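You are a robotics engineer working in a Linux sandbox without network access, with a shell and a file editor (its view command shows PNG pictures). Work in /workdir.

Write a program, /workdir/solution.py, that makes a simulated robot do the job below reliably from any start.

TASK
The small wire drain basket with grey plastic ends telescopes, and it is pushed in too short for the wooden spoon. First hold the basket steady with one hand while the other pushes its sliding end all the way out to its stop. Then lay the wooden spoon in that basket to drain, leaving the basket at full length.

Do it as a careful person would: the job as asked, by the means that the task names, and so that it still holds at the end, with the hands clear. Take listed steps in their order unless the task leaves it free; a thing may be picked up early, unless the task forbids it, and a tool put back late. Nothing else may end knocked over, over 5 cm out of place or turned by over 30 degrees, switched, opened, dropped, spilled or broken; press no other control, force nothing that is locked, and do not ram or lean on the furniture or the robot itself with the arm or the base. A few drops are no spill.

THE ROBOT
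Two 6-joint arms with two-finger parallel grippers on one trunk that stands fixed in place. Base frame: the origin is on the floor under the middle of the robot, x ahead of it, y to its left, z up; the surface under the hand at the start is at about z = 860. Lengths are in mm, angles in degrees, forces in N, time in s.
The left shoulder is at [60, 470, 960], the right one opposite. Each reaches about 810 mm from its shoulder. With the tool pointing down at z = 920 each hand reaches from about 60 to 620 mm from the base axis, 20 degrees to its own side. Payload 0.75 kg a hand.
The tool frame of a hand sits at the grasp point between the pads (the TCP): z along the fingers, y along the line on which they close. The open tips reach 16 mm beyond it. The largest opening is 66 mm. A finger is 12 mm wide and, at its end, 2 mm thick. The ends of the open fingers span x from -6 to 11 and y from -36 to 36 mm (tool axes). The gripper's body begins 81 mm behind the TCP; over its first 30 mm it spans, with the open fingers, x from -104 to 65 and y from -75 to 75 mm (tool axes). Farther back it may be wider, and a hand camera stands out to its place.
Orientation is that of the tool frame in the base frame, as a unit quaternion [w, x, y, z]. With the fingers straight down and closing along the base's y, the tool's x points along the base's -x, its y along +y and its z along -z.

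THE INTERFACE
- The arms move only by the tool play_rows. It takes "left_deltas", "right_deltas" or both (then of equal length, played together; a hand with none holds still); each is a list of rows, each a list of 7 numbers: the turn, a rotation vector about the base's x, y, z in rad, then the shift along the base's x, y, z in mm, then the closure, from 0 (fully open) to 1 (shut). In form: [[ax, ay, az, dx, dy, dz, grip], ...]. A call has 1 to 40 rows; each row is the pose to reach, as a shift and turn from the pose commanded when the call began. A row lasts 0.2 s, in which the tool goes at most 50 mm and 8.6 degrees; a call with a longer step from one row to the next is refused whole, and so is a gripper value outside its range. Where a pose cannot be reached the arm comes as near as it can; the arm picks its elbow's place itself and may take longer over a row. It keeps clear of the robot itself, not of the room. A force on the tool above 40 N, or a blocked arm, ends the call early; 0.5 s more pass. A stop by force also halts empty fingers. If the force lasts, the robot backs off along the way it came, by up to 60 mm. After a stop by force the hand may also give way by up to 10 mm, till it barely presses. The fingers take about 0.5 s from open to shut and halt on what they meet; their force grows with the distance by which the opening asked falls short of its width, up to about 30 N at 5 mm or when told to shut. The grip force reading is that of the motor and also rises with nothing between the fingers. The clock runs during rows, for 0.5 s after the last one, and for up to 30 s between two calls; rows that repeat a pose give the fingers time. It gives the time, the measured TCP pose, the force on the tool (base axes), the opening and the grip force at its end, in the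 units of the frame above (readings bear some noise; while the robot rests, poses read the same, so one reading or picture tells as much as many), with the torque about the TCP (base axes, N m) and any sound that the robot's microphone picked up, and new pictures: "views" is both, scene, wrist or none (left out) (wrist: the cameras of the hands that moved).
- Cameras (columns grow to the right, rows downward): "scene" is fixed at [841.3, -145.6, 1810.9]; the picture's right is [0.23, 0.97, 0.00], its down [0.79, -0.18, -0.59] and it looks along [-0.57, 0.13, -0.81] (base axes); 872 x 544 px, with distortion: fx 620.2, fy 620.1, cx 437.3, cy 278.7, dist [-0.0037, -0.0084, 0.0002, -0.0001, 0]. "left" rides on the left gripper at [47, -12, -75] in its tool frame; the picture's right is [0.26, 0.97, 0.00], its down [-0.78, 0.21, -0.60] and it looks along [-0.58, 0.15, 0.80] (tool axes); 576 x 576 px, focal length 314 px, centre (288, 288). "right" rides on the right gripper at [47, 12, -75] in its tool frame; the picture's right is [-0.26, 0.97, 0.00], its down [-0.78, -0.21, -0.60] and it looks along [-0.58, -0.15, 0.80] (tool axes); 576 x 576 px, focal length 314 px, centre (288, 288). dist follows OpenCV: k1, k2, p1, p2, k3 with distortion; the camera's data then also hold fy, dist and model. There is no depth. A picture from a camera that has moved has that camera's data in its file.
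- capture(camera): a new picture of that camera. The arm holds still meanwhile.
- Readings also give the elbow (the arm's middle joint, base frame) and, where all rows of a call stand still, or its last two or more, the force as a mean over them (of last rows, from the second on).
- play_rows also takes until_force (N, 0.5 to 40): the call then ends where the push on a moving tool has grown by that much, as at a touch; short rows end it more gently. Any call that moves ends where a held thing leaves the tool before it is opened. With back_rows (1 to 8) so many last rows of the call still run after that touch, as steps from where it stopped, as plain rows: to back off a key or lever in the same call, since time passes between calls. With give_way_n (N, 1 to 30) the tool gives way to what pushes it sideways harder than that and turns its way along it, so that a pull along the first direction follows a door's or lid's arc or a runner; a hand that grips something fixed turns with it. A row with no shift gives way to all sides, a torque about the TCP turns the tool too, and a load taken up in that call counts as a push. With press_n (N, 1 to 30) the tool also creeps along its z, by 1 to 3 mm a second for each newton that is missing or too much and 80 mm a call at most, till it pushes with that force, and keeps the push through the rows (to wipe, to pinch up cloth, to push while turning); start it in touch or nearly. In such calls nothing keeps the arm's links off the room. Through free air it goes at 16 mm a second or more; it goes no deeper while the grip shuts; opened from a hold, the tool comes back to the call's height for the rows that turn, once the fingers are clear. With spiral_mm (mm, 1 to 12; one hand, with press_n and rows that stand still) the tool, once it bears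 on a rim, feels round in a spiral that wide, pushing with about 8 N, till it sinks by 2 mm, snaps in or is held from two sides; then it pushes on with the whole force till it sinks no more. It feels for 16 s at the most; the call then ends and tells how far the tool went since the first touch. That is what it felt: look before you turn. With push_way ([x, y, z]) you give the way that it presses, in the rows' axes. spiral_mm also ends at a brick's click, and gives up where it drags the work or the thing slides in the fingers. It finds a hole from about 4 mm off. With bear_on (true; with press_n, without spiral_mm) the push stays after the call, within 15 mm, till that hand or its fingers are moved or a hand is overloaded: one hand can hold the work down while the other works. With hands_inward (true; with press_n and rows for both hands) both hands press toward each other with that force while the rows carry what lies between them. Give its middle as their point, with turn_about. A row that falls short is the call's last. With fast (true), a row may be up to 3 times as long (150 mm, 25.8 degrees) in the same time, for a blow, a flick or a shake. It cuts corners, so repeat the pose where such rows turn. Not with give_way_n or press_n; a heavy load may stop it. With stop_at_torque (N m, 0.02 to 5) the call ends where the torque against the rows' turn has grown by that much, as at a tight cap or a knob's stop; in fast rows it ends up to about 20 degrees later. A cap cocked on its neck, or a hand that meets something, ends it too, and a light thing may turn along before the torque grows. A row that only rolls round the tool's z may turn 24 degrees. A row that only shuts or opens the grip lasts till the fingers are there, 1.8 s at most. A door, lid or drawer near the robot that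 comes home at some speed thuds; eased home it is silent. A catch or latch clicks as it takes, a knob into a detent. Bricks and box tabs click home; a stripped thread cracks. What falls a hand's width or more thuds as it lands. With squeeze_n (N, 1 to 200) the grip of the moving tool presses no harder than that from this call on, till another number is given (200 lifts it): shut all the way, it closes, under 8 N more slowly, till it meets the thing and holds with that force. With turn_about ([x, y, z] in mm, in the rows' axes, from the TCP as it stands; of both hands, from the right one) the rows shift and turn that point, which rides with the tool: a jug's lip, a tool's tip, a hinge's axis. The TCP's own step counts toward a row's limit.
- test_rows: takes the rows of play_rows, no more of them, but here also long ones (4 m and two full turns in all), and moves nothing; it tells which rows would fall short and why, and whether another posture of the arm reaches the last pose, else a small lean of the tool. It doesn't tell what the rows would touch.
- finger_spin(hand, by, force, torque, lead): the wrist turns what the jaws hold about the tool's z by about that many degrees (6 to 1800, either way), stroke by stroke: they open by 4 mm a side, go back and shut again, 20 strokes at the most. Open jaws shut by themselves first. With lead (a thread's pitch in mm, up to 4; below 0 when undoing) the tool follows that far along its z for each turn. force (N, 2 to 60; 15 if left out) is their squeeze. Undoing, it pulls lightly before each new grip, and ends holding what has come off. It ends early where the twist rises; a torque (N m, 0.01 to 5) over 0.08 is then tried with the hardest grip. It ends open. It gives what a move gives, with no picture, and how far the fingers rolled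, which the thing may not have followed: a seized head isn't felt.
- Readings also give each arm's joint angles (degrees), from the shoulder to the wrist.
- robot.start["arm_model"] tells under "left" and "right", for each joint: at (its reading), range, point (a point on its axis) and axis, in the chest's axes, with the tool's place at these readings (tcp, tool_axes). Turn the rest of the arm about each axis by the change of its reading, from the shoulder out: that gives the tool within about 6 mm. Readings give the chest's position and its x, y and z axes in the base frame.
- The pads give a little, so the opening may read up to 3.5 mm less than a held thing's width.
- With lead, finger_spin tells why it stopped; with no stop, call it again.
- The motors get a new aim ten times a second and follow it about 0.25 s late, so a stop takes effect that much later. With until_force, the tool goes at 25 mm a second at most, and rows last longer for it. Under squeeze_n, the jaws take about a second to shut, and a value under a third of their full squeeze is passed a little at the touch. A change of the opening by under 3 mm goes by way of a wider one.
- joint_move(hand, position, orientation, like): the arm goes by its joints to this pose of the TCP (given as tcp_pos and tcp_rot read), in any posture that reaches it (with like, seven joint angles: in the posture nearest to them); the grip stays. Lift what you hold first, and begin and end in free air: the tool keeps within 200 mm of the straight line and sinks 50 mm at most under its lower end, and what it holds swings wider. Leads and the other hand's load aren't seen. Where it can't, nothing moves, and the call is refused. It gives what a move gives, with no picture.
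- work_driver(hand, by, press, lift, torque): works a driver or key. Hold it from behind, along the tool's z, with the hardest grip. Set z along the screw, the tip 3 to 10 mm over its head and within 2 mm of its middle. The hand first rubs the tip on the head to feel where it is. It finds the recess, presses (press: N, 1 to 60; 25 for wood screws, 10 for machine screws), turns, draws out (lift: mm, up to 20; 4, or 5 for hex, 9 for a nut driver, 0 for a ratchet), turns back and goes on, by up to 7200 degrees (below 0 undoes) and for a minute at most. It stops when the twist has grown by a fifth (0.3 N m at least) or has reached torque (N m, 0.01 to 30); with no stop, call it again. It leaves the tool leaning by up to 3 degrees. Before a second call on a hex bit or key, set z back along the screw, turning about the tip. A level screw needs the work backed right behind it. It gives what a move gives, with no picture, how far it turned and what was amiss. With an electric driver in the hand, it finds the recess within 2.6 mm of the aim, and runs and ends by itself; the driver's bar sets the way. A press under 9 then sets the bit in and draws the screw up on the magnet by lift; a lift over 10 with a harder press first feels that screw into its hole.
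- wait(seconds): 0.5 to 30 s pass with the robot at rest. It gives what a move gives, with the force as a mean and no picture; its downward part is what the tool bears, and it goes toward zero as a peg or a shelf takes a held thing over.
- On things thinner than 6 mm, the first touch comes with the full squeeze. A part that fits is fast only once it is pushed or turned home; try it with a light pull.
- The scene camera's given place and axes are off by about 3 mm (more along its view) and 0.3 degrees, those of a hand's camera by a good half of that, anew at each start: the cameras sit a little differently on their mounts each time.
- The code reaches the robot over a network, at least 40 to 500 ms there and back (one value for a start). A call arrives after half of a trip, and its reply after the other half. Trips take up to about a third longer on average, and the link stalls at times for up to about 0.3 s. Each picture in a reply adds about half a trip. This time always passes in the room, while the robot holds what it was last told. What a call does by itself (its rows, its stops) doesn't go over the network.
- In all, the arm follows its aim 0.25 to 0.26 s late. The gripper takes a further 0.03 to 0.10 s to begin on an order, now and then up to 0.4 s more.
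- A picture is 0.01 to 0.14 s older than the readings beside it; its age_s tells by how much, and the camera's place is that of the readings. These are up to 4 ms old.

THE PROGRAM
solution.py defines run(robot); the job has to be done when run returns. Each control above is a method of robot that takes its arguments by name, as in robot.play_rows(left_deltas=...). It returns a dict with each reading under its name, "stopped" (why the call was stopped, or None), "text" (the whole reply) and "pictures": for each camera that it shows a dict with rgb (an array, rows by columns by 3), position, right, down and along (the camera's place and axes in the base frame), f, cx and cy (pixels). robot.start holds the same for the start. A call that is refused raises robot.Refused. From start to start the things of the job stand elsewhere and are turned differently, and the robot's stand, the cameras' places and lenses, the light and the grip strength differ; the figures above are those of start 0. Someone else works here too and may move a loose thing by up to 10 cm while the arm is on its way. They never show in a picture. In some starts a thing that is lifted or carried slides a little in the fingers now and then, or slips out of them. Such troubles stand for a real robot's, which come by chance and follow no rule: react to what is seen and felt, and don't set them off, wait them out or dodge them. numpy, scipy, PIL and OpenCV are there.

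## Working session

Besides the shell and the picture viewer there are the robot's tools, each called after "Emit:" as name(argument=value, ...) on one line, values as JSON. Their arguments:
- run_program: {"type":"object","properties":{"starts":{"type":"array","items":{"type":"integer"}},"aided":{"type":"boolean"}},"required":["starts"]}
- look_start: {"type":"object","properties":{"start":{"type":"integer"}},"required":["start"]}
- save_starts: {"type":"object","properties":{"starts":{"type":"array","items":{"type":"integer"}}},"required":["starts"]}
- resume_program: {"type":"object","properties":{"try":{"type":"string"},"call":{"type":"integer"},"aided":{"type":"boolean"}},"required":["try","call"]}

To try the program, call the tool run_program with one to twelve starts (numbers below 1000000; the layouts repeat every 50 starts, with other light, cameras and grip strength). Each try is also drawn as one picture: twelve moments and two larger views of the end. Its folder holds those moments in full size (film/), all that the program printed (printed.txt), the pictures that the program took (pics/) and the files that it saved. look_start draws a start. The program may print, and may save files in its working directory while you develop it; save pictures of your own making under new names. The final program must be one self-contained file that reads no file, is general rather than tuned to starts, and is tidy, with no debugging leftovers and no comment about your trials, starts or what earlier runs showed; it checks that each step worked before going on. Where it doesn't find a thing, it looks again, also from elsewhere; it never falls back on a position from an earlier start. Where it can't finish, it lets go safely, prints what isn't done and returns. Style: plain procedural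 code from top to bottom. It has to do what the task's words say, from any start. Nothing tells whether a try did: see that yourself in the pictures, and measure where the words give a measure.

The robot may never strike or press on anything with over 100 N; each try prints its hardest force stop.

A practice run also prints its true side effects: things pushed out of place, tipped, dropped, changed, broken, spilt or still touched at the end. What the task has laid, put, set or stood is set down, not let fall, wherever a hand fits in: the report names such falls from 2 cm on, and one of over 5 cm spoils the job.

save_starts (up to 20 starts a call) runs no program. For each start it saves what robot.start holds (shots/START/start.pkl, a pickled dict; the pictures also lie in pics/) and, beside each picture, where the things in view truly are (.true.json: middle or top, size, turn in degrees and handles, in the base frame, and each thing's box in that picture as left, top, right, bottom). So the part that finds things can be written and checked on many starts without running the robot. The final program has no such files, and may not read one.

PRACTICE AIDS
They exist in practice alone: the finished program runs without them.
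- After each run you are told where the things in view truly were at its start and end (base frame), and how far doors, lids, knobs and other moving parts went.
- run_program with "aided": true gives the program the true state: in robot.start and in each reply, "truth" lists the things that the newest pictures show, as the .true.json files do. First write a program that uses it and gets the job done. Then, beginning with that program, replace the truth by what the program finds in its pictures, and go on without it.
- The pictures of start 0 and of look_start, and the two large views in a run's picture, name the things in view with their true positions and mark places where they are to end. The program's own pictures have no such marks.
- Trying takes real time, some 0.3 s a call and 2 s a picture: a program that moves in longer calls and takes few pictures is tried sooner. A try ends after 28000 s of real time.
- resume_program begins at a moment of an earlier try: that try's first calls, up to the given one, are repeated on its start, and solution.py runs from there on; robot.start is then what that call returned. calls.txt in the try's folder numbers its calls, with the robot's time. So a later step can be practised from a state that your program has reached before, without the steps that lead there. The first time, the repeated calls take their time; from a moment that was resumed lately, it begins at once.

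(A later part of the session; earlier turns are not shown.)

```bash
cd /workdir && cat src/a_head.py src/b_see.py
```

```text
"""Extend the telescoping drain basket with two hands, then lay the wooden spoon in it.

Lengths are in mm. Poses are 4 x 4 matrices. The basket's own frame has u along the rods
toward the sliding end, v across them and z up from the counter.
"""
import itertools

import cv2
import numpy as np
from scipy.spatial.transform import Rotation

TABLE = 860.0
TRAVEL = 110.0
RIM = 81.0
FLOOR = 11.0
HALF_WIDTH = 93.3
FIXED_WALL, FIXED_EDGE = -85.4, -121.0
SLIDING_WALL, SLIDING_EDGE = 170.4, 196.4
SLIDING_COLLAR, FIXED_COLLAR = -27.3, 112.3
OPEN_WIDTH = 66.0
TIP = 16.0
FIRST_LOOK, HOVER = 112.0, 75.0
RUN_UP = 20.0
LIFT, CARRY = 50.0, 115.0
DROOP = 0.72
NARROW_WIDTH, PICK_WIDTH, RELEASE_WIDTH = 34.0, 50.0, 40.0
SPOON_WIDTHS = (8.0, 32.0)
FULL = 108.5
FAINT_MATCH, LEAST_MATCH, GOOD_MATCH, SURE_MATCH = 0.35, 0.5, 0.65, 0.76
RELAY_COST, FAILURE_COST, SLIP_COST = 2.5, 1.5, 0.2
ROUNDS = 24
SHIFT_LIMIT, TURN_LIMIT = 50.0, 30.0
PLANNED_SHARE, TOLERATED_SHARE = 0.88, 0.93
CLEAR_FRONT = 300.0
HANDS = ("left", "right")
OTHER = {"left": "right", "right": "left"}
DOWN = np.diag([-1.0, 1.0, -1.0])
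CAMERA_PLACE, CAMERA_AXIS = np.array([47.0, 0, -75]), np.array([-0.58, 0, 0.81])
CLEAR_SIGHT = np.array([-0.42, 0, 0.907])
SAGGING = (0, 1, 1, 0, 0, 0)
CORNERS = np.array(list(itertools.product((0, 1), repeat=3)))


# ---------------------------------------------------------------- geometry

def turn(axis, degrees):
    """Rotation matrices about one of the axes x, y and z."""
    vectors = np.outer(degrees, np.eye(3)["xyz".index(axis)])
    return Rotation.from_rotvec(vectors, degrees=True).as_matrix().reshape(np.shape(degrees) + (3, 3))


def pose(position, rotation):
    position, rotation = np.asarray(position, float), np.asarray(rotation, float)
    out = np.zeros(np.broadcast_shapes(position.shape[:-1], rotation.shape[:-2]) + (4, 4))
    out[..., :3, :3], out[..., :3, 3], out[..., 3, 3] = rotation, position, 1.0
    return out


def shifted(frame, shift):
    return pose(frame[..., :3, 3] + shift, frame[..., :3, :3])


def apply(frame, points):
    return np.asarray(points, float) @ np.swapaxes(frame[..., :3, :3], -1, -2) + frame[..., None, :3, 3]


def wrap(degrees):
    return (degrees + 180.0) % 360.0 - 180.0


def rotation_between(start, end):
    return Rotation.from_matrix(end[:3, :3] @ start[:3, :3].T).as_rotvec()


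# ---------------------------------------------------------------- pictures

def finger_corners(width, side):
    """Corners of one finger's hull in the tool frame."""
    rings = ((TIP, -6, 8, 3), (-25, -18, 20, 17), (-55, -27, 28, 27), (-80, -20, 20, 28))
    return np.array([[x, side * (width / 2 + y), z] for z, x0, x1, thick in rings for x in (x0, x1) for y in (0, thick)])


def make_view(picture, tool=None, width=OPEN_WIDTH):
    """An undistorted picture as maps of plastic and of wood, with its camera and a mask of usable pixels.

    Colour ratios hardly depend on shading: against the counter the plastic is bluer and the
    wood far redder. For a hand camera, tool is that hand's pose and width its opening.
    """
    rgb = np.asarray(picture["rgb"], np.float32)
    lens = np.array([picture["f"], picture.get("fy", picture["f"]), picture["cx"] - 0.5, picture["cy"] - 0.5])
    if picture.get("dist") is not None:
        matrix = np.array([[lens[0], 0, lens[2]], [0, lens[1], lens[3]], [0, 0, 1]])
        rgb = cv2.undistort(rgb, matrix, np.asarray(picture["dist"], float))
    if tool is not None:
        rgb = cv2.resize(rgb, None, fx=0.5, fy=0.5, interpolation=cv2.INTER_AREA)
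        lens = np.r_[lens[:2] / 2, lens[2:] / 2 - 0.25]
    rgb = cv2.GaussianBlur(rgb, (0, 0), 0.6)
    axes = Rotation.from_matrix(np.array([picture["right"], picture["down"], picture["along"]]).T).as_matrix()
    view = {"camera": pose(picture["position"], axes), "lens": lens, "tool": tool}
    hidden = np.zeros(rgb.shape[:2], np.uint8)
    if tool is not None:
        for side in (-1, 1):
            outline = project(view, apply(tool, finger_corners(width, side)))
            cv2.fillConvexPoly(hidden, cv2.convexHull(outline.astype(np.int32)), 1)
        hidden = cv2.dilate(hidden, np.ones((7, 7), np.uint8))
    light = rgb.max(2)
    usable = (hidden == 0) & (light > 20)
    log = np.log(rgb + 8)
    counter = usable & (rgb[..., 1] >= np.percentile(rgb[..., 1][usable], 50))
    blue, red = (ratio - np.median(ratio[counter]) for ratio in (log[..., 2] - log[..., 0], log[..., 0] - log[..., 1]))
    view["usable"], view["light"], view["blue"] = usable.astype(np.float32), log[..., 1].copy(), blue
    view["plastic"] = np.stack([np.clip(blue, -0.1, 0.3), usable & (red < 0.25)]).astype(np.float32)
    view["wood"] = np.stack([0.6 * np.clip(np.minimum(red, -0.65 * blue) - 0.08, 0, 0.25), usable]).astype(np.float32)
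    return view


def project(view, points):
    local = (points - view["camera"][:3, 3]) @ view["camera"][:3, :3]
    return local[..., :2] / np.maximum(local[..., 2:], 3.0) * view["lens"][:2] + view["lens"][2:]


def sample(view, image, points):
    pixels = project(view, points).astype(np.float32)
    return cv2.remap(image, pixels[..., 0], pixels[..., 1], cv2.INTER_LINEAR)


def cropped(view, points):
    """The part of a view around some points, or None where they are out of sight."""
    size = view["wood"].shape[:0:-1]
    pixels = project(view, points)
    low, high = np.clip(pixels.min(0) - 25, 0, size).astype(int), np.clip(pixels.max(0) + 25, 0, size).astype(int)
    if (high - low).min() < 40:
        return None
    part = {name: view[name][:, low[1]:high[1], low[0]:high[0]] for name in ("plastic", "wood")}
    return {**view, **part, "lens": view["lens"] - np.r_[0, 0, low]}


def band_pass(image, usable, blur):
    def smooth(sigma):
        return cv2.GaussianBlur(image * usable, (0, 0), sigma) / (cv2.GaussianBlur(usable, (0, 0), sigma) + 1e-3)
    return smooth(blur) - smooth(4 * blur + 3)


# ---------------------------------------------------------------- the two things

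def basket_shape(slide):
    """The basket as convex pieces with their shades, and the bars that mark it from above.

    A bar is u, z, its extent along u and v, and the axis of a plan across which it is a ridge.
    Trust is how firmly a fit holds to the hand's readings of height and tilt, leeway how far it
    may depart from them, and contrast how strongly the thing must stand out for a full match.
    """
    rows = []

    def add(shade, u0, u1, v0, v1, z0, z1, pieces=1):
        cuts = np.linspace(v0, v1, pieces + 1)
        rows.extend((shade, u0, u1, a, b, z0, z1) for a, b in zip(cuts, cuts[1:]))

    for wall, edge in ((FIXED_WALL, FIXED_EDGE), (SLIDING_WALL + slide, SLIDING_EDGE + slide)):
        back = wall + 4.6 * np.sign(edge - wall)
        add(1, wall, edge, -HALF_WIDTH, HALF_WIDTH, RIM - 1, RIM, 4)
        add(1, wall, back, -91.4, 91.4, 66, RIM - 1, 4)
        add(1, wall, back, -78.5, 78.5, 0, 15.3, 4)
        for bar in (np.arange(8) - 3.5) * 18.8:
            add(1, wall, back, bar - 3.3, bar + 3.3, 15.3, 66)
        for side in (-1, 1):
            add(1, wall, back, side * 79.7, side * 91.4, 9, 66)
    collars = (SLIDING_COLLAR + slide, FIXED_COLLAR)
    for collar in collars:
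        add(1.9, collar - 7.6, collar + 7.6, -77.7, 77.7, 0, 12.4, 4)
        for side in (-1, 1):
            add(1.9, collar - 7.6, collar + 7.6, side * 80.8, side * 89.7, 16.1, 75.2)
    rods = [(k % 2, (k - 4) * 17.5, 7.2) for k in range(9)]
    rods += [(k % 2, side * 86, 70 - 15 * k) for k in range(4) for side in (-1, 1)]
    spans = ((FIXED_WALL, collars[0] - 7.6, (0,)), (collars[0] + 7.6, collars[1] - 7.6, (0, 1)),
             (collars[1] + 7.6, SLIDING_WALL + slide, (1,)))
    for start, end, halves in spans:
        for half, v, z in rods:
            if half in halves:
                add(-0.4, start, end, v - 3, v + 3, z - 3, z + 3)
    rows = np.array(rows)
    bars = [((FIXED_WALL + FIXED_EDGE) / 2, RIM, 28, 164, 1), ((SLIDING_WALL + SLIDING_EDGE) / 2 + slide, RIM, 28, 164, 1),
            *((collar, FLOOR, 20, 164, 1) for collar in collars)]
    return {"stuff": "plastic", "shades": rows[:, 0], "pieces": rows[:, CORNERS + [1, 3, 5]], "bars": bars,
            "trust": 0.02, "leeway": (28, 12), "contrast": 0.06}


def spoon_shape(_slide=0.0):
    """The spoon in the same terms. Its u runs from the bowl to the handle's end."""
    # u, half width, underside, top
    sections = ((-132.4, 3.6, 13.7, 16.8), (-126, 18, 9.3, 17.6), (-110, 26.9, 5.3, 20.4), (-90, 30.9, 0, 20.9),
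                (-72, 26.7, 0, 17.2), (-55, 18.2, 1.2, 14.4), (-40, 9.4, 1.1, 12.6), (-25, 6.7, 3.4, 12.5),
                (50, 8, 0.4, 11.9), (122, 11.3, 0, 10.6), (132.9, 8.7, 1, 9.2))
    rings = np.array([[[u, side * half * share, z] for side in (-1, 1)
                       for share, z in ((0.4, low), (1, 0.3 * low + 0.7 * top), (0.8, top))] for u, half, low, top in sections])
    pieces = np.concatenate([rings[:-1], rings[1:]], axis=1)
    bars = [(-88, 14, 60, 52, 0), (-88, 14, 60, 52, 0), (-10, 10, 52, 20, 0), (40, 10, 52, 20, 0), (90, 10, 52, 20, 0)]
    return {"stuff": "wood", "shades": np.ones(len(pieces)), "pieces": pieces, "bars": bars,
            "trust": 1.0, "leeway": (90, 30), "contrast": 0.13}


# ---------------------------------------------------------------- finding things in a view

def level_frame(place):
    """The frame of a thing on the counter. A place is x, y, yaw, slide, rise, tilt x, tilt y.

    The last three take up the difference between a hand's true pose and its reading.
    """
    return pose([place[0], place[1], TABLE + place[4]], turn("z", place[2]))


def hand_tilt(place):
    return Rotation.from_rotvec([place[5], place[6], 0.0], degrees=True).as_matrix()


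def target(place, local):
    """The reading at which a hand has a given pose in the frame of a thing that it has seen."""
    tool = level_frame(place) @ local
    return pose(tool[:3, 3], hand_tilt(place) @ tool[:3, :3])


def seen_frame(view, place):
    """The frame of a thing as it appears to a camera that is taken to be where it is read."""
    if view["tool"] is None:
        return level_frame(place)
    pivot, tilt = view["tool"][:3, 3], hand_tilt(place)
    return pose(pivot - tilt @ pivot, tilt) @ level_frame(place)


def draw(view, shape, place):
    """A picture of a thing's shades, painted from the far pieces to the near ones."""
    frame, pieces = seen_frame(view, place), shape["pieces"]
    eye = apply(np.linalg.inv(frame), view["camera"][None, :3, 3])[0]
    gap = np.abs(np.clip(eye, pieces.min(1), pieces.max(1)) - eye)
    order = np.lexsort((-gap[:, 1] - gap[:, 2], -np.round(gap[:, 0], 1)))
    corners = apply(frame, pieces)
    pixels = project(view, corners)
    size = view["wood"].shape[:0:-1]
    ahead = ((corners - view["camera"][:3, 3]) @ view["camera"][:3, 2]).min(1) > 3
    shown = ahead & (pixels.max(1) > 0).all(1) & (pixels.min(1) < size).all(1)
    fine = np.round((pixels * 3 + 1) * 16).astype(np.int32)
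    image = np.full((size[1] * 3, size[0] * 3), 50, np.uint8)
    for i in order[shown[order]]:
        cv2.fillConvexPoly(image, cv2.convexHull(fine[i]), int(50 + 100 * shape["shades"][i]), cv2.LINE_8, 4)
    return (cv2.resize(image, size, interpolation=cv2.INTER_AREA).astype(np.float32) - 50) / 100


def fit(view, shape_of, place, blurs, free_slide=False):
    """Adjust a place until the drawn thing matches the picture. Gives the place and the match, up to 1."""
    place = np.array(place, float)
    shape = shape_of(place[3])
    points = apply(level_frame(place), shape["pieces"].reshape(-1, 3))
    part = cropped(view, points) if view["tool"] is None else view
    if part is None:
        return place, 0.0
    picture, usable = part[shape["stuff"]]
    free = [0, 1, 2] + [3] * free_slide + [4, 5, 6] * (view["tool"] is not None)
    stiffness = np.array([0, 0, 0, 0, 1 / 12, 1 / 5, 1 / 5])[free] ** 2
    pixel = np.linalg.norm(points.mean(0) - view["camera"][:3, 3]) / view["lens"][0]
    match = 0.0
    for blur in blurs:
        wanted = band_pass(picture, usable, blur)
        steps = max(0.5 * blur, 0.8) * pixel * np.array([1, 1, 0.5, 1, 1.5, 0.35, 0.35])
        for _ in range(8):
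            shape = shape_of(place[3])
            drawn = band_pass(draw(part, shape, place), usable, blur)
            near = usable * (cv2.GaussianBlur(np.abs(drawn), (0, 0), 2 * blur) > 0.02)
            if near.sum() < 500:
                return place, 0.0
            match = (near * wanted * drawn).sum() / np.sqrt((near * wanted ** 2).sum() * (near * drawn ** 2).sum() + 1e-9)
            gain = max((near * wanted * drawn).sum() / (near * drawn ** 2).sum(), 0.06)
            match *= min(gain / shape["contrast"], 1)
            residual = wanted - gain * drawn
            weight = (near / (1 + (residual / 0.03) ** 2)).ravel()
            slopes = []
            for k in free:
                ends = [place + sign * steps[k] * np.eye(7)[k] for sign in (1, -1)]
                pair = [draw(part, shape_of(end[3]) if k == 3 else shape, end) for end in ends]
                slopes.append(gain * band_pass(pair[0] - pair[1], usable, blur).ravel() / 2)
            slopes = np.array(slopes)
            normal = (slopes * weight) @ slopes.T
            prior = shape["trust"] * np.trace(normal) / len(free) * stiffness / steps[0] ** 2
            normal += np.diag(prior * steps[free] ** 2 + 0.002 * np.trace(normal) / len(free) + 1e-9)
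            change = np.linalg.solve(normal, slopes @ (weight * residual.ravel()) - prior * steps[free] * place[free])
            change *= min(1.4, 4 / max(np.abs(change).max(), 1e-6))
            place[free] += change * steps[free]
            place[3] = np.clip(place[3], -5, TRAVEL + 8)
            if np.abs(change).max() < 0.2:
                break
    plausible = abs(place[4]) < shape["leeway"][0] and np.hypot(*place[5:]) < shape["leeway"][1]
    return place, float(match) if plausible else 0.0


def guesses(view, shape_of, around, radius, turns, count):
    """Places near a given one where a thing's bars show best in plans of the view."""
    shape, cell = shape_of(around[3]), 4.0
    ticks = np.arange(-radius - 340, radius + 340, cell)
    along, across = np.meshgrid(ticks, ticks)
    picture = np.clip(view[shape["stuff"]].prod(0), -0.03, 0.22)
    found = []
    for yaw in around[2] + turns:
        frame = seen_frame(view, np.r_[around[:2], yaw, around[3:]])
        plans = {z: sample(view, picture, apply(frame, np.stack([along, across, np.full_like(along, z)], -1)))
                 for z in {bar[1] for bar in shape["bars"]}}
        score = np.zeros(along.shape)
        for u, z, length, width, axis in shape["bars"]:
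            size = (int(length / cell), int(width / cell))
            bar = cv2.blur(plans[z], size)
            ridge = bar - (np.roll(bar, size[1 - axis], axis) + np.roll(bar, -size[1 - axis], axis)) / 2
            score += np.roll(np.sqrt(np.clip(ridge, 0, 0.12)), -round(u / cell), 1)
        score[np.hypot(along, across) > radius] = 0
        for _ in range(3):
            i = np.unravel_index(score.argmax(), score.shape)
            shift = turn("z", yaw) @ [along[i], across[i], 0]
            found.append((score[i], np.r_[around[:2] + shift[:2], wrap(yaw), around[3:]]))
            score[np.hypot(along - along[i], across - across[i]) < 40] = 0
    places = []
    for _, place in sorted(found, key=lambda item: -item[0]):
        if all(np.hypot(*(place - other)[:2]) > 35 or abs(wrap(place[2] - other[2])) > 15 for other in places):
            places.append(place)
    return places[:count]


def best_fit(view, shape_of, places, free_slide=False):
    """The best of the fits from several places, and its match."""
    coarse, fine = ((5, 2.5), (2.5, 1)) if view["tool"] is None else ((10, 5), (2.5, 1))
    rough = sorted((fit(view, shape_of, place, coarse, free_slide) for place in places), key=lambda found: -found[1])
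    starts = [places[0], *(place for place, _ in rough[:3])]
    return max((fit(view, shape_of, place, fine, free_slide) for place in starts), key=lambda found: found[1])


def end_for_end(place):
    """The place of a basket with the same outline and its two ends exchanged."""
    reach = FIXED_WALL + SLIDING_WALL + place[3]
    x, y, _ = level_frame(place)[:3, 3] + reach * level_frame(place)[:3, 0]
    return np.r_[x, y, wrap(place[2] + 180), place[3:]]


def search_basket(view, slides, last):
    """Find the basket anywhere on the counter, trying some slides. Gives its place and the match."""
    places = [place for slide in slides
              for place in guesses(view, basket_shape, np.array([450, 50, 0, slide, 0, 0, 0]), 450, np.arange(0, 180, 5.0), 4)]
    place, _ = best_fit(view, basket_shape, places, True)
    ways = [way for way in (place, end_for_end(place)) if last is None or abs(wrap(way[2] - last[2])) <= 90]
    return best_fit(view, basket_shape, ways, True)


def things_beyond(view, basket):
    """Points, in the basket's frame, at which a view from above shows something other than counter round its sliding end.

    Things have sharp outlines, and most are yellower than the counter.
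    """
    frame = seen_frame(view, basket)
    outline = project(view, apply(frame, basket_shape(basket[3])["pieces"].reshape(-1, 3)))
    usable = cv2.fillConvexPoly(view["usable"].copy(), cv2.convexHull(outline.astype(np.int32)), 0)
    slope = np.hypot(cv2.Sobel(view["light"], -1, 1, 0), cv2.Sobel(view["light"], -1, 0, 1)) / 8
    u, v = np.meshgrid(np.arange(0, 420, 2.0), np.arange(-250, 250, 2.0))
    cells = np.stack([u, v, np.zeros_like(u)], -1)
    usable, slope, blue = (sample(view, image, apply(frame, cells))
                           for image in (cv2.erode(usable, np.ones((7, 7))), slope, cv2.GaussianBlur(view["blue"], (0, 0), 1.5)))
    usable = usable > 0.99
    beside = usable & (u < SLIDING_EDGE + basket[3] + 70) & (np.abs(v) < 150)
    if beside.sum() < 300:
        return np.zeros((0, 3))
    marked = usable & ((slope > 0.07) | (blue < np.percentile(blue[beside], 80) - 0.11))
    _, labels, sizes, _ = cv2.connectedComponentsWithStats(marked.astype(np.uint8))
    return cells[::2, ::2][(marked & (sizes[labels, cv2.CC_STAT_AREA] > 60))[::2, ::2]]


def search_spoon(view):
    """Find the spoon anywhere on the counter. Gives its place and the match."""
    around = np.array([400, 0, 0, 0, 0, 0, 0.0])
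    return best_fit(view, spoon_shape, guesses(view, spoon_shape, around, 450, np.arange(0, 360, 6.0), 4))
```

```bash
cd /workdir && cat src/c_move.py src/d_plan.py
```

```text
# ---------------------------------------------------------------- moving

def tool_pose(rig, hand):
    reading = rig["reading"]
    w, x, y, z = reading[hand + "_tcp_rot"]
    return pose(reading[hand + "_tcp_pos"], Rotation.from_quat([x, y, z, w]).as_matrix())


def opening(rig, hand):
    return rig["reading"][hand + "_grip_width"]


def line(start, end, step):
    """Poses along a straight move, at most a step and 8 degrees apart."""
    shift, rotation = end[:3, 3] - start[:3, 3], rotation_between(start, end)
    count = int(max(np.linalg.norm(shift) / step, np.degrees(np.linalg.norm(rotation)) / 8)) + 1
    shares = np.arange(1, count + 1)[:, None] / count
    return pose(start[:3, 3] + shares * shift, Rotation.from_rotvec(shares * rotation).as_matrix() @ start[:3, :3])


def command_for(arm, joints, senses):
    """The pose to command so that joints which trail by their friction come to rest at these angles.

    A sense is 1 for a joint that last turned up its scale and -1 for one that turned down it.
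    The shoulder's friction grows with the arm's reach.
    """
    tool = links_for(arm, joints)[1]
    reach = np.linalg.norm((tool[..., :3, 3] - 100 * tool[..., :3, 2] - arm["shoulder"])[..., :2], axis=-1)
    slack = np.array([0.12, 0.0, 0.3, 0.12, 0.2, 0.12]) + np.multiply.outer(reach, [0, 0.002, 0, 0, 0, 0])
    sag = np.array([0.0, 0.0, 0.45, 0.0, 0.1, 0.0]) + np.multiply.outer(reach, [0, 0.0028, 0, 0, 0, 0])
    return links_for(arm, joints - sag + slack * senses)[1]


def send(rig, hand, origin, commands, **options):
    """Play some poses as rows from the pose last commanded. Gives the reason of an early stop, or None."""
    rows = [[*rotation_between(origin, tool).tolist(), *(tool - origin)[:3, 3].tolist(), rig["closure"][hand]]
            for tool in commands]
    try:
        rig["reading"] = rig["robot"].play_rows(**{hand + "_deltas": rows}, **options)
    except rig["robot"].Refused as refusal:
        return str(refusal)
    if rig["reading"]["stopped"]:
        rig["senses"][hand][:] = SAGGING
    return rig["reading"]["stopped"]


def play(rig, hand, path):
    """Take a hand along some poses, reckoned from where it is read. Gives the reason of an early stop, or None."""
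    arm, senses = rig["arm"][hand], rig["senses"][hand]
    joints = joints_for(arm, np.array([tool_pose(rig, hand), *path]))
    commands = [command_for(arm, joints[0], senses)]
    for last, wanted in zip(joints, joints[1:]):
        turning = (np.abs(wanted - last) > 0.04) & (np.sign(wanted - last) != senses)
        senses[turning] = np.sign(wanted - last)[turning]
        if turning[1]:
            commands.extend(line(commands[-1], command_for(arm, last, senses), 45))
        commands.extend(line(commands[-1], command_for(arm, wanted, senses), 45))
    for first in range(0, len(commands) - 1, 40):
        stopped = send(rig, hand, commands[first], commands[first + 1:first + 41])
        if stopped:
            return stopped
    return None


def slide_to(rig, hand, goal, step=15.0):
    return play(rig, hand, line(tool_pose(rig, hand), goal, step))


def miss(rig, hand, goal):
    return np.linalg.norm((tool_pose(rig, hand) - goal)[:3, 3])


def settle_at(rig, hand, goal, within=3.0, step=15.0):
    """Move in a line and correct until the reading agrees or a second stop comes. True where the hand got near the goal."""
    stops = 0
    for _ in range(4):
        stops += bool(slide_to(rig, hand, goal, step))
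        if stops > 1 or miss(rig, hand, goal) < within:
            break
    return miss(rig, hand, goal) < within + 8


def set_opening(rig, hand, width, **options):
    """Open or shut a hand where it stands, going on where a stop halts the fingers."""
    rig["closure"][hand] = float(np.clip(1 - width / OPEN_WIDTH, 0, 1))
    for _ in range(3):
        if not send(rig, hand, np.eye(4), [np.eye(4)] * 2, **options):
            break


def joint_path(arm, waypoints):
    """Poses along straight moves of the joints through some waypoints."""
    path = []
    for start, end in zip(waypoints, waypoints[1:]):
        fine = links_for(arm, np.linspace(joints_for(arm, start), joints_for(arm, end), 41))[1]
        length = max(np.linalg.norm(np.diff(fine[:, :3, 3], axis=0), axis=1).max() / 32,
                     max(np.linalg.norm(rotation_between(a, b)) for a, b in zip(fine, fine[1:])) / np.radians(6.5))
        count = int(40 * length) + 2
        path.extend(links_for(arm, np.linspace(joints_for(arm, start), joints_for(arm, end), count))[1][1:])


def raised(arm, tool, height):
    """A pose at least this high, drawn toward the shoulder as far as the reach demands."""
    inward = np.r_[(arm["shoulder"] - tool[:3, 3])[:2], 0]
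    inward /= np.linalg.norm(inward)
    tools = shifted(tool, np.outer(np.arange(0, 200, 10), inward) + [0, 0, max(height - tool[2, 3], 0)])
    return tools[np.argmin(strain(arm, tools) + 0.1 * np.arange(len(tools)))]


def route(rig, hand, goal):
    """A path through free air over the things on the counter that keeps clear of the other arm."""
    arm, start, other = rig["arm"][hand], tool_pose(rig, hand), tool_pose(rig, OTHER[hand])
    lowest = min(TABLE + 135, start[2, 3] - 20, goal[2, 3] - 20)
    far = np.linalg.norm((goal - start)[:3, 3]) > 90 or np.linalg.norm(rotation_between(start, goal)) > 0.6
    options = [] if far else [[start, goal]]
    for height in (TABLE + 185, TABLE + 250):
        options.append([start, raised(arm, start, height), raised(arm, goal, height), goal])
    options.append([start, raised(arm, start, TABLE + 250), rig["parking"][hand], raised(arm, goal, TABLE + 250), goal])
    best = None
    for waypoints in options:
        path = joint_path(arm, waypoints)
        gap = min(arms_gap(rig, {hand: tool, OTHER[hand]: other}) for tool in path[::-2])
        if path[:, 2, 3].min() >= lowest and (best is None or gap > best[1]):
            best = (path, gap)
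        if best is not None and best[1] > 45:
            break
    return path if best is None else best[0]


def carrying_height(tool, held, basket):
    """The height at which some held points pass over the basket's rim even if they droop, or a low one away from it."""
    near = outside_basket(basket, apply(tool, held)[:, None]) < 40
    if not near.any():
        return TABLE + TIP + LIFT
    return TABLE + TIP + RIM + DROOP * np.linalg.norm(held[near], axis=1).max()


def level_route(arm, start, goal, held, basket):
    """A path that keeps some held points level, turns them on the first half of the way and rises before the basket."""
    change = goal[:3, :3] @ start[:3, :3].T
    yaw = np.degrees(np.arctan2(change[1, 0] - change[0, 1], change[0, 0] + change[1, 1]))
    tilt = Rotation.from_matrix(turn("z", -yaw) @ change).as_rotvec()
    options = []
    for angle in (yaw, yaw - 360 * np.sign(yaw)):
        moved = np.r_[np.linspace(0, 0.5, int(abs(angle) / 20) + 3), 0.75, 1]
        turned = np.minimum(2 * moved, 1)
        axes = turn("z", angle * turned) @ Rotation.from_rotvec(np.outer(turned, tilt)).as_matrix() @ start[:3, :3]
        tools = pose(start[:3, 3] + np.outer(moved, (goal - start)[:3, 3]), axes)
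        heights = np.maximum.accumulate([carrying_height(tool, held, basket) for tool in (*tools, goal)])[1:]
        steps = zip((start, *tools), (min(heights[0], TABLE + TIP + RIM + 15), *heights))
        options.append(np.array([start, *(raised(arm, tool, height) for tool, height in steps), goal]))
    return joint_path(arm, min(options, key=lambda waypoints: np.abs(np.diff(joints_for(arm, waypoints), axis=0)).max()))


def travel(rig, hand, goal):
    """Carry a hand through free air to a pose. True where it got there."""
    for _ in range(2):
        if not play(rig, hand, route(rig, hand, goal)):
            return settle_at(rig, hand, goal, 5.0)
    return False


def look(rig, camera):
    picture = rig["robot"].capture(camera=camera)["pictures"][camera]
    if camera == "scene":
        return make_view(picture)
    return make_view(picture, tool_pose(rig, camera), opening(rig, camera))


# ---------------------------------------------------------------- the arms and what they must keep clear of

def arm_geometry(start, hand):
    model = start["arm_model"][hand]
    shoulder, elbow, wrist = (np.array(model["point"][k]) for k in (1, 3, 5))
    return {"shoulder": shoulder + start["chest position"], "upper": np.linalg.norm(elbow - shoulder),
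            "fore": np.linalg.norm(wrist - elbow), "hand": np.linalg.norm(np.array(model["tcp"]) - wrist)}


def joints_for(arm, tool):
    """Waist, upper arm's lean, elbow's bend and three wrist angles. The bend is 0 out of reach."""
    wrist = tool[..., :3, 3] - arm["hand"] * tool[..., :3, 2] - arm["shoulder"]
    upper, fore = arm["upper"], arm["fore"]
    waist = np.degrees(np.arctan2(wrist[..., 1], wrist[..., 0]))
    bend = np.arccos(np.clip(((wrist ** 2).sum(-1) - upper ** 2 - fore ** 2) / (2 * upper * fore), -1, 1))
    lean = (np.arctan2(np.hypot(wrist[..., 0], wrist[..., 1]), wrist[..., 2])
            - np.arctan2(fore * np.sin(bend), upper + fore * np.cos(bend)))
    rest = np.swapaxes(turn("z", waist) @ turn("y", np.degrees(lean + bend)), -1, -2) @ tool[..., :3, :3]
    angles = (lean, bend, np.arctan2(rest[..., 1, 2], rest[..., 0, 2]), np.arccos(np.clip(rest[..., 2, 2], -1, 1)),
              np.arctan2(rest[..., 2, 1], -rest[..., 2, 0]))
    return np.stack([waist, *np.degrees(angles)], -1)


def links_for(arm, joints):
    """Elbow and tool pose for some joint angles."""
    waist, lean, bend, roll, pitch, spin = np.moveaxis(joints, -1, 0)
    elbow = arm["shoulder"] + arm["upper"] * (turn("z", waist) @ turn("y", lean))[..., 2]
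    forearm = turn("z", waist) @ turn("y", lean + bend)
    axes = forearm @ turn("z", roll) @ turn("y", pitch) @ turn("z", spin)
    return elbow, pose(elbow + arm["fore"] * forearm[..., 2] + arm["hand"] * axes[..., 2], axes)


def shortfall(value, good, bad):
    """A cost that is 0 at a good value, rises to 1 near a bad one and is prohibitive beyond."""
    share = np.maximum((value - good) / (bad - good), 0)
    return share ** 2 + 100 * (share >= 1)


def cheapest(plans):
    return min((plan for plan in plans if plan is not None and plan["cost"] < 100), key=lambda plan: plan["cost"], default=None)


def strain(arm, tool):
    """The cost of the posture for a tool pose: high near a joint's limit or a straight arm.

    The elbow's friction reads as a force on the tool, the more so the nearer the elbow is to
    the line from shoulder to tool, until it sets off the stop on force.
    """
    joints = joints_for(arm, tool)
    _, lean, bend, roll, pitch, spin = np.moveaxis(joints, -1, 0)
    elbow, reach = links_for(arm, joints)[0] - arm["shoulder"], tool[..., :3, 3] - arm["shoulder"]
    lever = np.linalg.norm(np.cross(elbow, reach), axis=-1) / np.linalg.norm(reach, axis=-1)
    return (5 * shortfall(lever, 210, 120) + shortfall(bend, 36, 18) + shortfall(bend, 135, 155) + shortfall(lean, 68, 78)
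            + shortfall(np.abs(roll), 90, 140) + shortfall(pitch, 112, 122) + shortfall(pitch, 30, 12)
            + shortfall(np.abs(spin), 140, 165))


def shunned(rig, hand, tools):
    """The cost of tool poses that resemble those of attempts which failed."""
    cost = np.zeros(tools.shape[:-2])
    for tool, blame in rig["failed"][hand]:
        near = np.linalg.norm((tools - tool)[..., :3, 3], axis=-1) < 60
        cost += blame * (near & ((tools * tool)[..., :3, :3].sum((-1, -2)) > 2.9))
    return cost


def body_points():
    """Points over the gripper's rail, its two cameras and the wrist, in the tool frame."""
    boxes = (((-30, 25), (-76, 76), (-118, -78)), ((25, 66), (-22, 22), (-85, -65)),
             ((-108, -30), (-25, 25), (-135, -88)), ((-35, 35), (-35, 35), (-235, -118)))
    ticks = [[np.linspace(a, b, int(np.ceil((b - a) / step)) + 1) for a, b in box] for box, step in zip(boxes, (20, 22, 26, 40))]
    return np.array([point for axes in ticks for point in itertools.product(*axes)])


def finger_points(width):
    rings = np.array([finger_corners(width, side).reshape(4, 4, 3) for side in (-1, 1)])
    return np.concatenate([(rings[:, :-1] + k * np.diff(rings, axis=1)).reshape(-1, 3) for k in (0, 0.25, 0.5, 0.75)])


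def basket_gap(points, slide):
    """The least distance from points in the basket's frame to its ends, sides and floor, or the counter."""
    far = SLIDING_EDGE + slide
    boxes = (((FIXED_EDGE, 0, 0), (FIXED_WALL, HALF_WIDTH, RIM)), ((SLIDING_WALL + slide, 0, 0), (far, HALF_WIDTH, RIM)),
             ((FIXED_EDGE, 79, 0), (far, HALF_WIDTH, RIM - 4)), ((FIXED_EDGE, 0, 0), (far, HALF_WIDTH, FLOOR)))
    folded = np.stack([points[..., 0], np.abs(points[..., 1]), points[..., 2]], -1)
    gaps = [np.linalg.norm(folded - np.clip(folded, low, high), axis=-1) for low, high in boxes]
    return np.min([*gaps, points[..., 2]], axis=(0, -1))


def outside_basket(basket, points):
    """How far the nearest of some points lies outside the basket's outline, seen from above."""
    u, v, _ = np.moveaxis(apply(np.linalg.inv(level_frame(basket)), points), -1, 0)
    return np.max([FIXED_EDGE - u, u - SLIDING_EDGE - basket[3], np.abs(v) - HALF_WIDTH], axis=0).min(-1, initial=1000)


def extended(basket):
    return np.r_[basket[:3], TRAVEL, basket[4:]]


def middle_of(basket):
    return apply(level_frame(basket), [[(FIXED_WALL + SLIDING_WALL + basket[3]) / 2, 0, 0]])[0]


def lies_in(spoon, basket):
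    """Whether the spoon's middle is between the basket's walls."""
    return bool(outside_basket(basket, level_frame(spoon)[None, :3, 3]) < -10)


def displacement(basket, homes):
    """The share of the allowed shift or turn by which the basket is off the nearest of some places."""
    marks = [[0, 0, 0], [(FIXED_WALL + SLIDING_WALL) / 2, 0, 0]]
    return min(max(np.linalg.norm(apply(level_frame(basket), marks) - apply(level_frame(home), marks), axis=1).max() / SHIFT_LIMIT,
                   abs(wrap(basket[2] - home[2])) / TURN_LIMIT) for home in homes)


def map_cells(points):
    return tuple(np.clip((points[..., k] + 800) // 4, 0, 399).astype(int) for k in (0, 1))


def clearance_map(things):
    """For the cells of a plan of the counter, the distance to the nearest of some points."""
    free = np.ones((400, 400), np.uint8)
    free[map_cells(things)] = 0
    return 4 * np.minimum(cv2.distanceTransform(free, cv2.DIST_L2, 5), 400)


def overhang(rig, frame, points):
    """How far points reach out of the space between the robot and the basket, where other things stand."""
    corners = apply(frame, [[u, v, 0] for u in (FIXED_EDGE, SLIDING_EDGE + TRAVEL) for v in (-HALF_WIDTH, HALF_WIDTH)])[:, :2]
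    front = [rig["arm"][hand]["shoulder"][:2] + [ahead, 0] for hand in HANDS for ahead in (-200, 330)]
    hull = cv2.convexHull(np.float32([*corners, *front]))[:, 0].astype(float)
    edges = np.roll(hull, -1, 0) - hull
    normals = np.c_[edges[:, 1], -edges[:, 0]] / np.linalg.norm(edges, axis=1)[:, None]
    outside = (points[..., :2] @ normals.T - (normals * hull).sum(1)).max(-1)
    return np.minimum(outside, TABLE + 240 - points[..., 2]).max(-1)


def arm_points(arm, tool):
    """Points over a whole arm, and the thickness round each."""
    elbow, _ = links_for(arm, joints_for(arm, tool))
    wrist = tool[:3, 3] - arm["hand"] * tool[:3, 2]
    links = np.r_[np.linspace(arm["shoulder"], elbow, 8), np.linspace(elbow, wrist, 10)]
    hand = apply(tool, np.r_[body_points()[::2], finger_corners(OPEN_WIDTH, 1), finger_corners(OPEN_WIDTH, -1)])
    return np.r_[links, hand], np.r_[np.full(len(links), 45.0), np.full(len(hand), 4.0)]


def arms_gap(rig, tools):
    (a, thick_a), (b, thick_b) = (arm_points(rig["arm"][hand], tools[hand]) for hand in HANDS)
    return (np.linalg.norm(a[:, None] - b[None], axis=-1) - thick_a[:, None] - thick_b).min()


def parking_pose(arm, eye):
    """A raised pose on the arm's own side in which it hides the least of the counter from the scene camera."""
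    sights = np.array(list(itertools.product(range(180, 621, 40), range(-340, 461, 40), [TABLE]))) - eye
    sights /= np.linalg.norm(sights, axis=1)[:, None]
    plans = []
    for swing, reach in itertools.product((0, 20, 40, 60, 80), (240, 200, 160)):
        heading = turn("z", swing * np.sign(arm["shoulder"][1]))
        tool = pose(arm["shoulder"] + heading @ [reach, 0, 170], heading @ DOWN)
        points, thickness = arm_points(arm, tool)
        across = np.linalg.norm(np.cross(sights[:, None], points - eye), axis=-1)
        plans.append({"cost": (across < thickness + 15).any(1).mean() + 0.001 * len(plans), "tool": tool})
    return cheapest(plans)["tool"]


def lookout(rig, point):
    """A hand and a pose from which its camera looks down on a point of the counter from well above all things."""
    ticks = np.arange(-180, 181, 30)
    x, y, lean, spin = np.array(list(itertools.product(ticks, ticks, (0, 15, 30, 45), range(-135, 136, 15)))).T
    tips = np.stack([point[0] + x, point[1] + y, np.full(len(x), TABLE + 265)], -1)
    plans = []
    for hand in HANDS:
        outward = tips - rig["arm"][hand]["shoulder"]
        heading = np.degrees(np.arctan2(outward[:, 1], outward[:, 0]))
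        tools = pose(tips, turn("z", heading) @ turn("y", -lean) @ turn("z", spin) @ DOWN)
        sight = np.r_[point[:2], TABLE] - apply(tools, [CAMERA_PLACE])[:, 0]
        sight /= np.linalg.norm(sight, axis=1)[:, None]
        costs = (strain(rig["arm"][hand], tools) + 40 * (1 + sight[:, 2]) + (spin / 135) ** 2
                 + 40 * (1 - (sight * (tools[:, :3, :3] @ CLEAR_SIGHT)).sum(1)))
        plans.append({"cost": costs.min(), "hand": hand, "tool": tools[costs.argmin()]})
    return cheapest(plans)


# ---------------------------------------------------------------- planning the two hands at the basket

def end_approaches(forward_leans, spins):
    """Ways to stand over an end of the basket: offset across it, two leans and the tool's axes."""
    v, side, forward, spin = np.array(list(itertools.product(
        (-60, -30, 0, 30, 60), np.arange(-56, 57, 8), forward_leans, spins))).T
    return v, side, forward, turn("y", -forward) @ turn("x", side) @ turn("z", spin) @ DOWN


def backed_off(tool, height):
    """The pose drawn back along the fingers until it is this much higher."""
    return shifted(tool, height * tool[..., :3, 2] / tool[..., 2:3, 2])


def stations_cost(rig, hand, frame, stations):
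    """The cost of reach and clearance over some (tool pose in the basket's frame, slide) pairs."""
    costs = []
    for local, slide in stations:
        tool = frame @ local
        reach = strain(rig["arm"][hand], tool)
        cost, some = reach.copy(), reach < 100
        cost[some] += shortfall(basket_gap(apply(local[some], body_points()), slide), 25, 6)
        body = apply(tool[some], body_points()[::2])
        cost[some] += (np.maximum(overhang(rig, frame, body) + 15, 0) / 35) ** 2
        cost[some] += 2 * np.maximum(1 - rig["clearance"][map_cells(body)].min(1) / 30, 0) ** 2
        costs.append(cost)
    return np.max(costs, axis=0)


def side_cost(local, width):
    """The cost of fingers that come near the rods along the basket's sides."""
    fingers = apply(local, finger_points(width))
    fingers[..., 1] = np.abs(fingers[..., 1])
    gaps = np.linalg.norm(fingers - np.clip(fingers, (FIXED_WALL, 81, 0), (SLIDING_EDGE + TRAVEL, HALF_WIDTH, RIM - 6)), axis=-1)
    return shortfall(gaps.min(-1), 24, 6)


def first_look_cost(rig, hand, tools):
    """The cost of standing high over some poses for a first look. Falling short there does little harm."""
    return np.minimum(strain(rig["arm"][hand], backed_off(tools, FIRST_LOOK)), 2) / 2


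def view_cost(local):
    """The cost of a hand camera that looks along the counter rather than down on it."""
    return 1.5 * (1 + (local[..., :3, :3] @ CAMERA_AXIS)[..., 2]) ** 2


def hold_options(rig, hand, frame, spot_frame, slide):
    """Grips on the rim of the fixed end, best first, in the basket's frame. They must also serve at the spot's frame."""
    v, side, forward, axes = end_approaches(np.arange(-32, 41, 8), (-90, 90))
    rim = np.stack([np.full(len(v), (FIXED_WALL + FIXED_EDGE) / 2), v, np.full(len(v), RIM)], -1)
    grips = pose(rim + 10 * axes[..., 2], axes)
    stations = ((grips, slide), (backed_off(grips, HOVER), slide))
    cost = np.maximum(stations_cost(rig, hand, frame, stations), stations_cost(rig, hand, spot_frame, stations))
    cost += (side / 45) ** 2 + ((forward - 10) / 24) ** 2 + 0.4 * (v / 60) ** 2 + view_cost(grips) + side_cost(grips, OPEN_WIDTH)
    cost += 0.5 * (axes[:, 1, 0] * v < 0) + shunned(rig, hand, frame @ grips) + first_look_cost(rig, hand, frame @ grips)
    return [(cost[i], grips[i]) for i in np.argsort(cost)[:60] if cost[i] < 100]


def push_options(rig, hand, frame, slide):
    """Ways to set fingers against the inside of the sliding end, best first: cost, pose and opening.

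    Shut fingers push where there is room. An open hand astride the rim pushes with its inner
    finger where the end moves toward the arm, and two fingertips do it at the edge of the reach.
    """
    ways = ((0, (-90, 90), np.arange(-8, 57, 8), 45, 16, 0.0),
            (OPEN_WIDTH, (-90, 90), np.arange(-32, 17, 8), 52, 0, 0.4),
            (26, (0, 180), np.arange(24, 65, 8), 56, 30, 0.5))
    options = []
    for width, spins, leans, tip_height, liked, extra in ways:
        v, side, forward, axes = end_approaches(leans, spins)
        fingers = finger_points(width) @ np.swapaxes(axes, -1, -2)
        pushing = np.ones(fingers.shape[:2], bool)
        if width == OPEN_WIDTH:
            pushing = np.outer(axes[:, 0, 1], finger_points(width)[:, 1]) < 0
        height = tip_height - np.where(pushing, fingers[..., 2], 99).min(1)
        pushing &= fingers[..., 2] + height[:, None] < RIM + 3
        lead = np.where(pushing, fingers[..., 0], -99).max(1)
        touches = pose(np.stack([SLIDING_WALL + slide - lead, v, height], -1), axes)
        before = shifted(touches, [-RUN_UP, 0, 0])
        after = shifted(touches, [TRAVEL - slide + 10, 0, 0])
        cost = stations_cost(rig, hand, frame, ((before, slide), (backed_off(before, HOVER), slide), (after, TRAVEL + 10)))
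        cost += extra + (side / 50) ** 2 + ((forward - liked) / 32) ** 2 + 0.8 * (v / 60) ** 2 + view_cost(touches)
        cost += side_cost(touches, width) + shortfall(fingers[..., 2].min(1) + height, 30, 14)
        cost += shunned(rig, hand, frame @ touches) + first_look_cost(rig, hand, frame @ before)
        options += [(cost[i], touches[i], width) for i in np.flatnonzero(cost < 100)]
    return sorted(options, key=lambda option: option[0])[:60]


def plan_hands(rig, basket, spot):
    """Choose the holding hand, its grip and the other hand's push for a basket that is first set at a spot."""
    slide, frame = basket[3], level_frame(spot)
    pairs = []
    for holder in HANDS:
        pushes = push_options(rig, OTHER[holder], frame, slide)
        holds = hold_options(rig, holder, level_frame(basket), frame, slide) if pushes else []
        pairs += [(a + b, holder, grip, touch, width) for (a, grip), (b, touch, width) in itertools.product(holds, pushes)]
    best = {"cost": 100}
    for cost, holder, grip, touch, width in sorted(pairs, key=lambda pair: pair[0])[:400]:
        if cost >= best["cost"]:
            break
        before = shifted(touch, [-RUN_UP, 0, 0])
        stations = (before, backed_off(before, HOVER), shifted(touch, [TRAVEL - slide, 0, 0]))
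        gap = min(arms_gap(rig, {holder: frame @ grip, OTHER[holder]: frame @ tool}) for tool in stations)
        cost += 2 * shortfall(gap, 70, 25)
        if cost < best["cost"]:
            best = {"cost": cost, "holder": holder, "grip": grip, "touch": touch, "width": width, "spot": spot}
    return best


def basket_spots(basket, homes, obstacles):
    """Where the basket may stand at full length, each with the cost of getting it there and of any lack of room.

    That is where it is, or a little aside, nearer or turned from a home, a place where it was found standing.
    """
    spots = [(0.0, basket)] if displacement(basket, homes) <= TOLERATED_SHARE else []
    for home, x, y, yaw in itertools.product(homes, (0, -12, -24, -35, -43), range(-36, 37, 12), range(-24, 25, 6)):
        spot = np.r_[home[:3] + [x, y, yaw], basket[3:]]
        share = displacement(spot, homes)
        if share <= PLANNED_SHARE:
            effort = 1 + np.linalg.norm((spot - basket)[:2]) / 30 + abs(wrap(spot[2] - basket[2])) / 14
            spots.append((effort + (max(share - 0.6, 0) / 0.2) ** 2, spot))
    return [(cost + min((max(16 - outside_basket(extended(spot), obstacles), 0) / 8) ** 2, 60), spot) for cost, spot in spots]


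def plan_shift(rig, basket, spot, further_cost):
    """Choose a hand and a grip with which to slide the basket to a spot, or None."""
    return cheapest({"cost": cost + further_cost, "holder": hand, "grip": grip, "spot": spot} for hand in HANDS
                    for cost, grip in hold_options(rig, hand, level_frame(basket), level_frame(spot), basket[3])[:1])


def plan_return(rig, basket, homes, obstacles):
    """Choose how to slide a displaced basket back toward a home, or None."""
    spots = sorted(basket_spots(basket, homes, obstacles), key=lambda entry: entry[0])
    return cheapest(plan_shift(rig, basket, spot, cost) for cost, spot in spots[:6])


def plan_extension(rig, basket, homes, obstacles):
    """Choose a spot where the full length has room and is in reach, and the work of the hands there, or None.

    Where the hand that can slide the basket there is not the one to hold it, the plan is only the shift.
    """
    ranked = []
    for cost, spot in basket_spots(basket, homes, obstacles):
        ends = apply(level_frame(spot), [[FIXED_WALL, 0, RIM], [SLIDING_WALL + TRAVEL, 0, 0]])
        reaches = [np.linalg.norm(ends - [rig["arm"][hand]["shoulder"], rig["arm"][OTHER[hand]]["shoulder"]], axis=1) for hand in HANDS]
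        ranked.append((cost + ((np.maximum(np.array(reaches) - [720, 600], 0) / [30, 55]) ** 2).sum(1).min(), cost, spot))
    best = None
    for count, (rough, cost, spot) in enumerate(sorted(ranked, key=lambda entry: entry[0])[:60]):
        if best is not None and (count > 9 or rough + 1 > best["cost"]):
            break
        plan = plan_hands(rig, basket, spot)
        if plan["cost"] > 5 and spot is not basket:
            plan = cheapest([plan, plan_shift(rig, basket, spot, 2 + plan_hands(rig, spot, spot)["cost"])]) or plan
        best = cheapest([best, {**plan, "cost": plan["cost"] + cost}])
    return best
```

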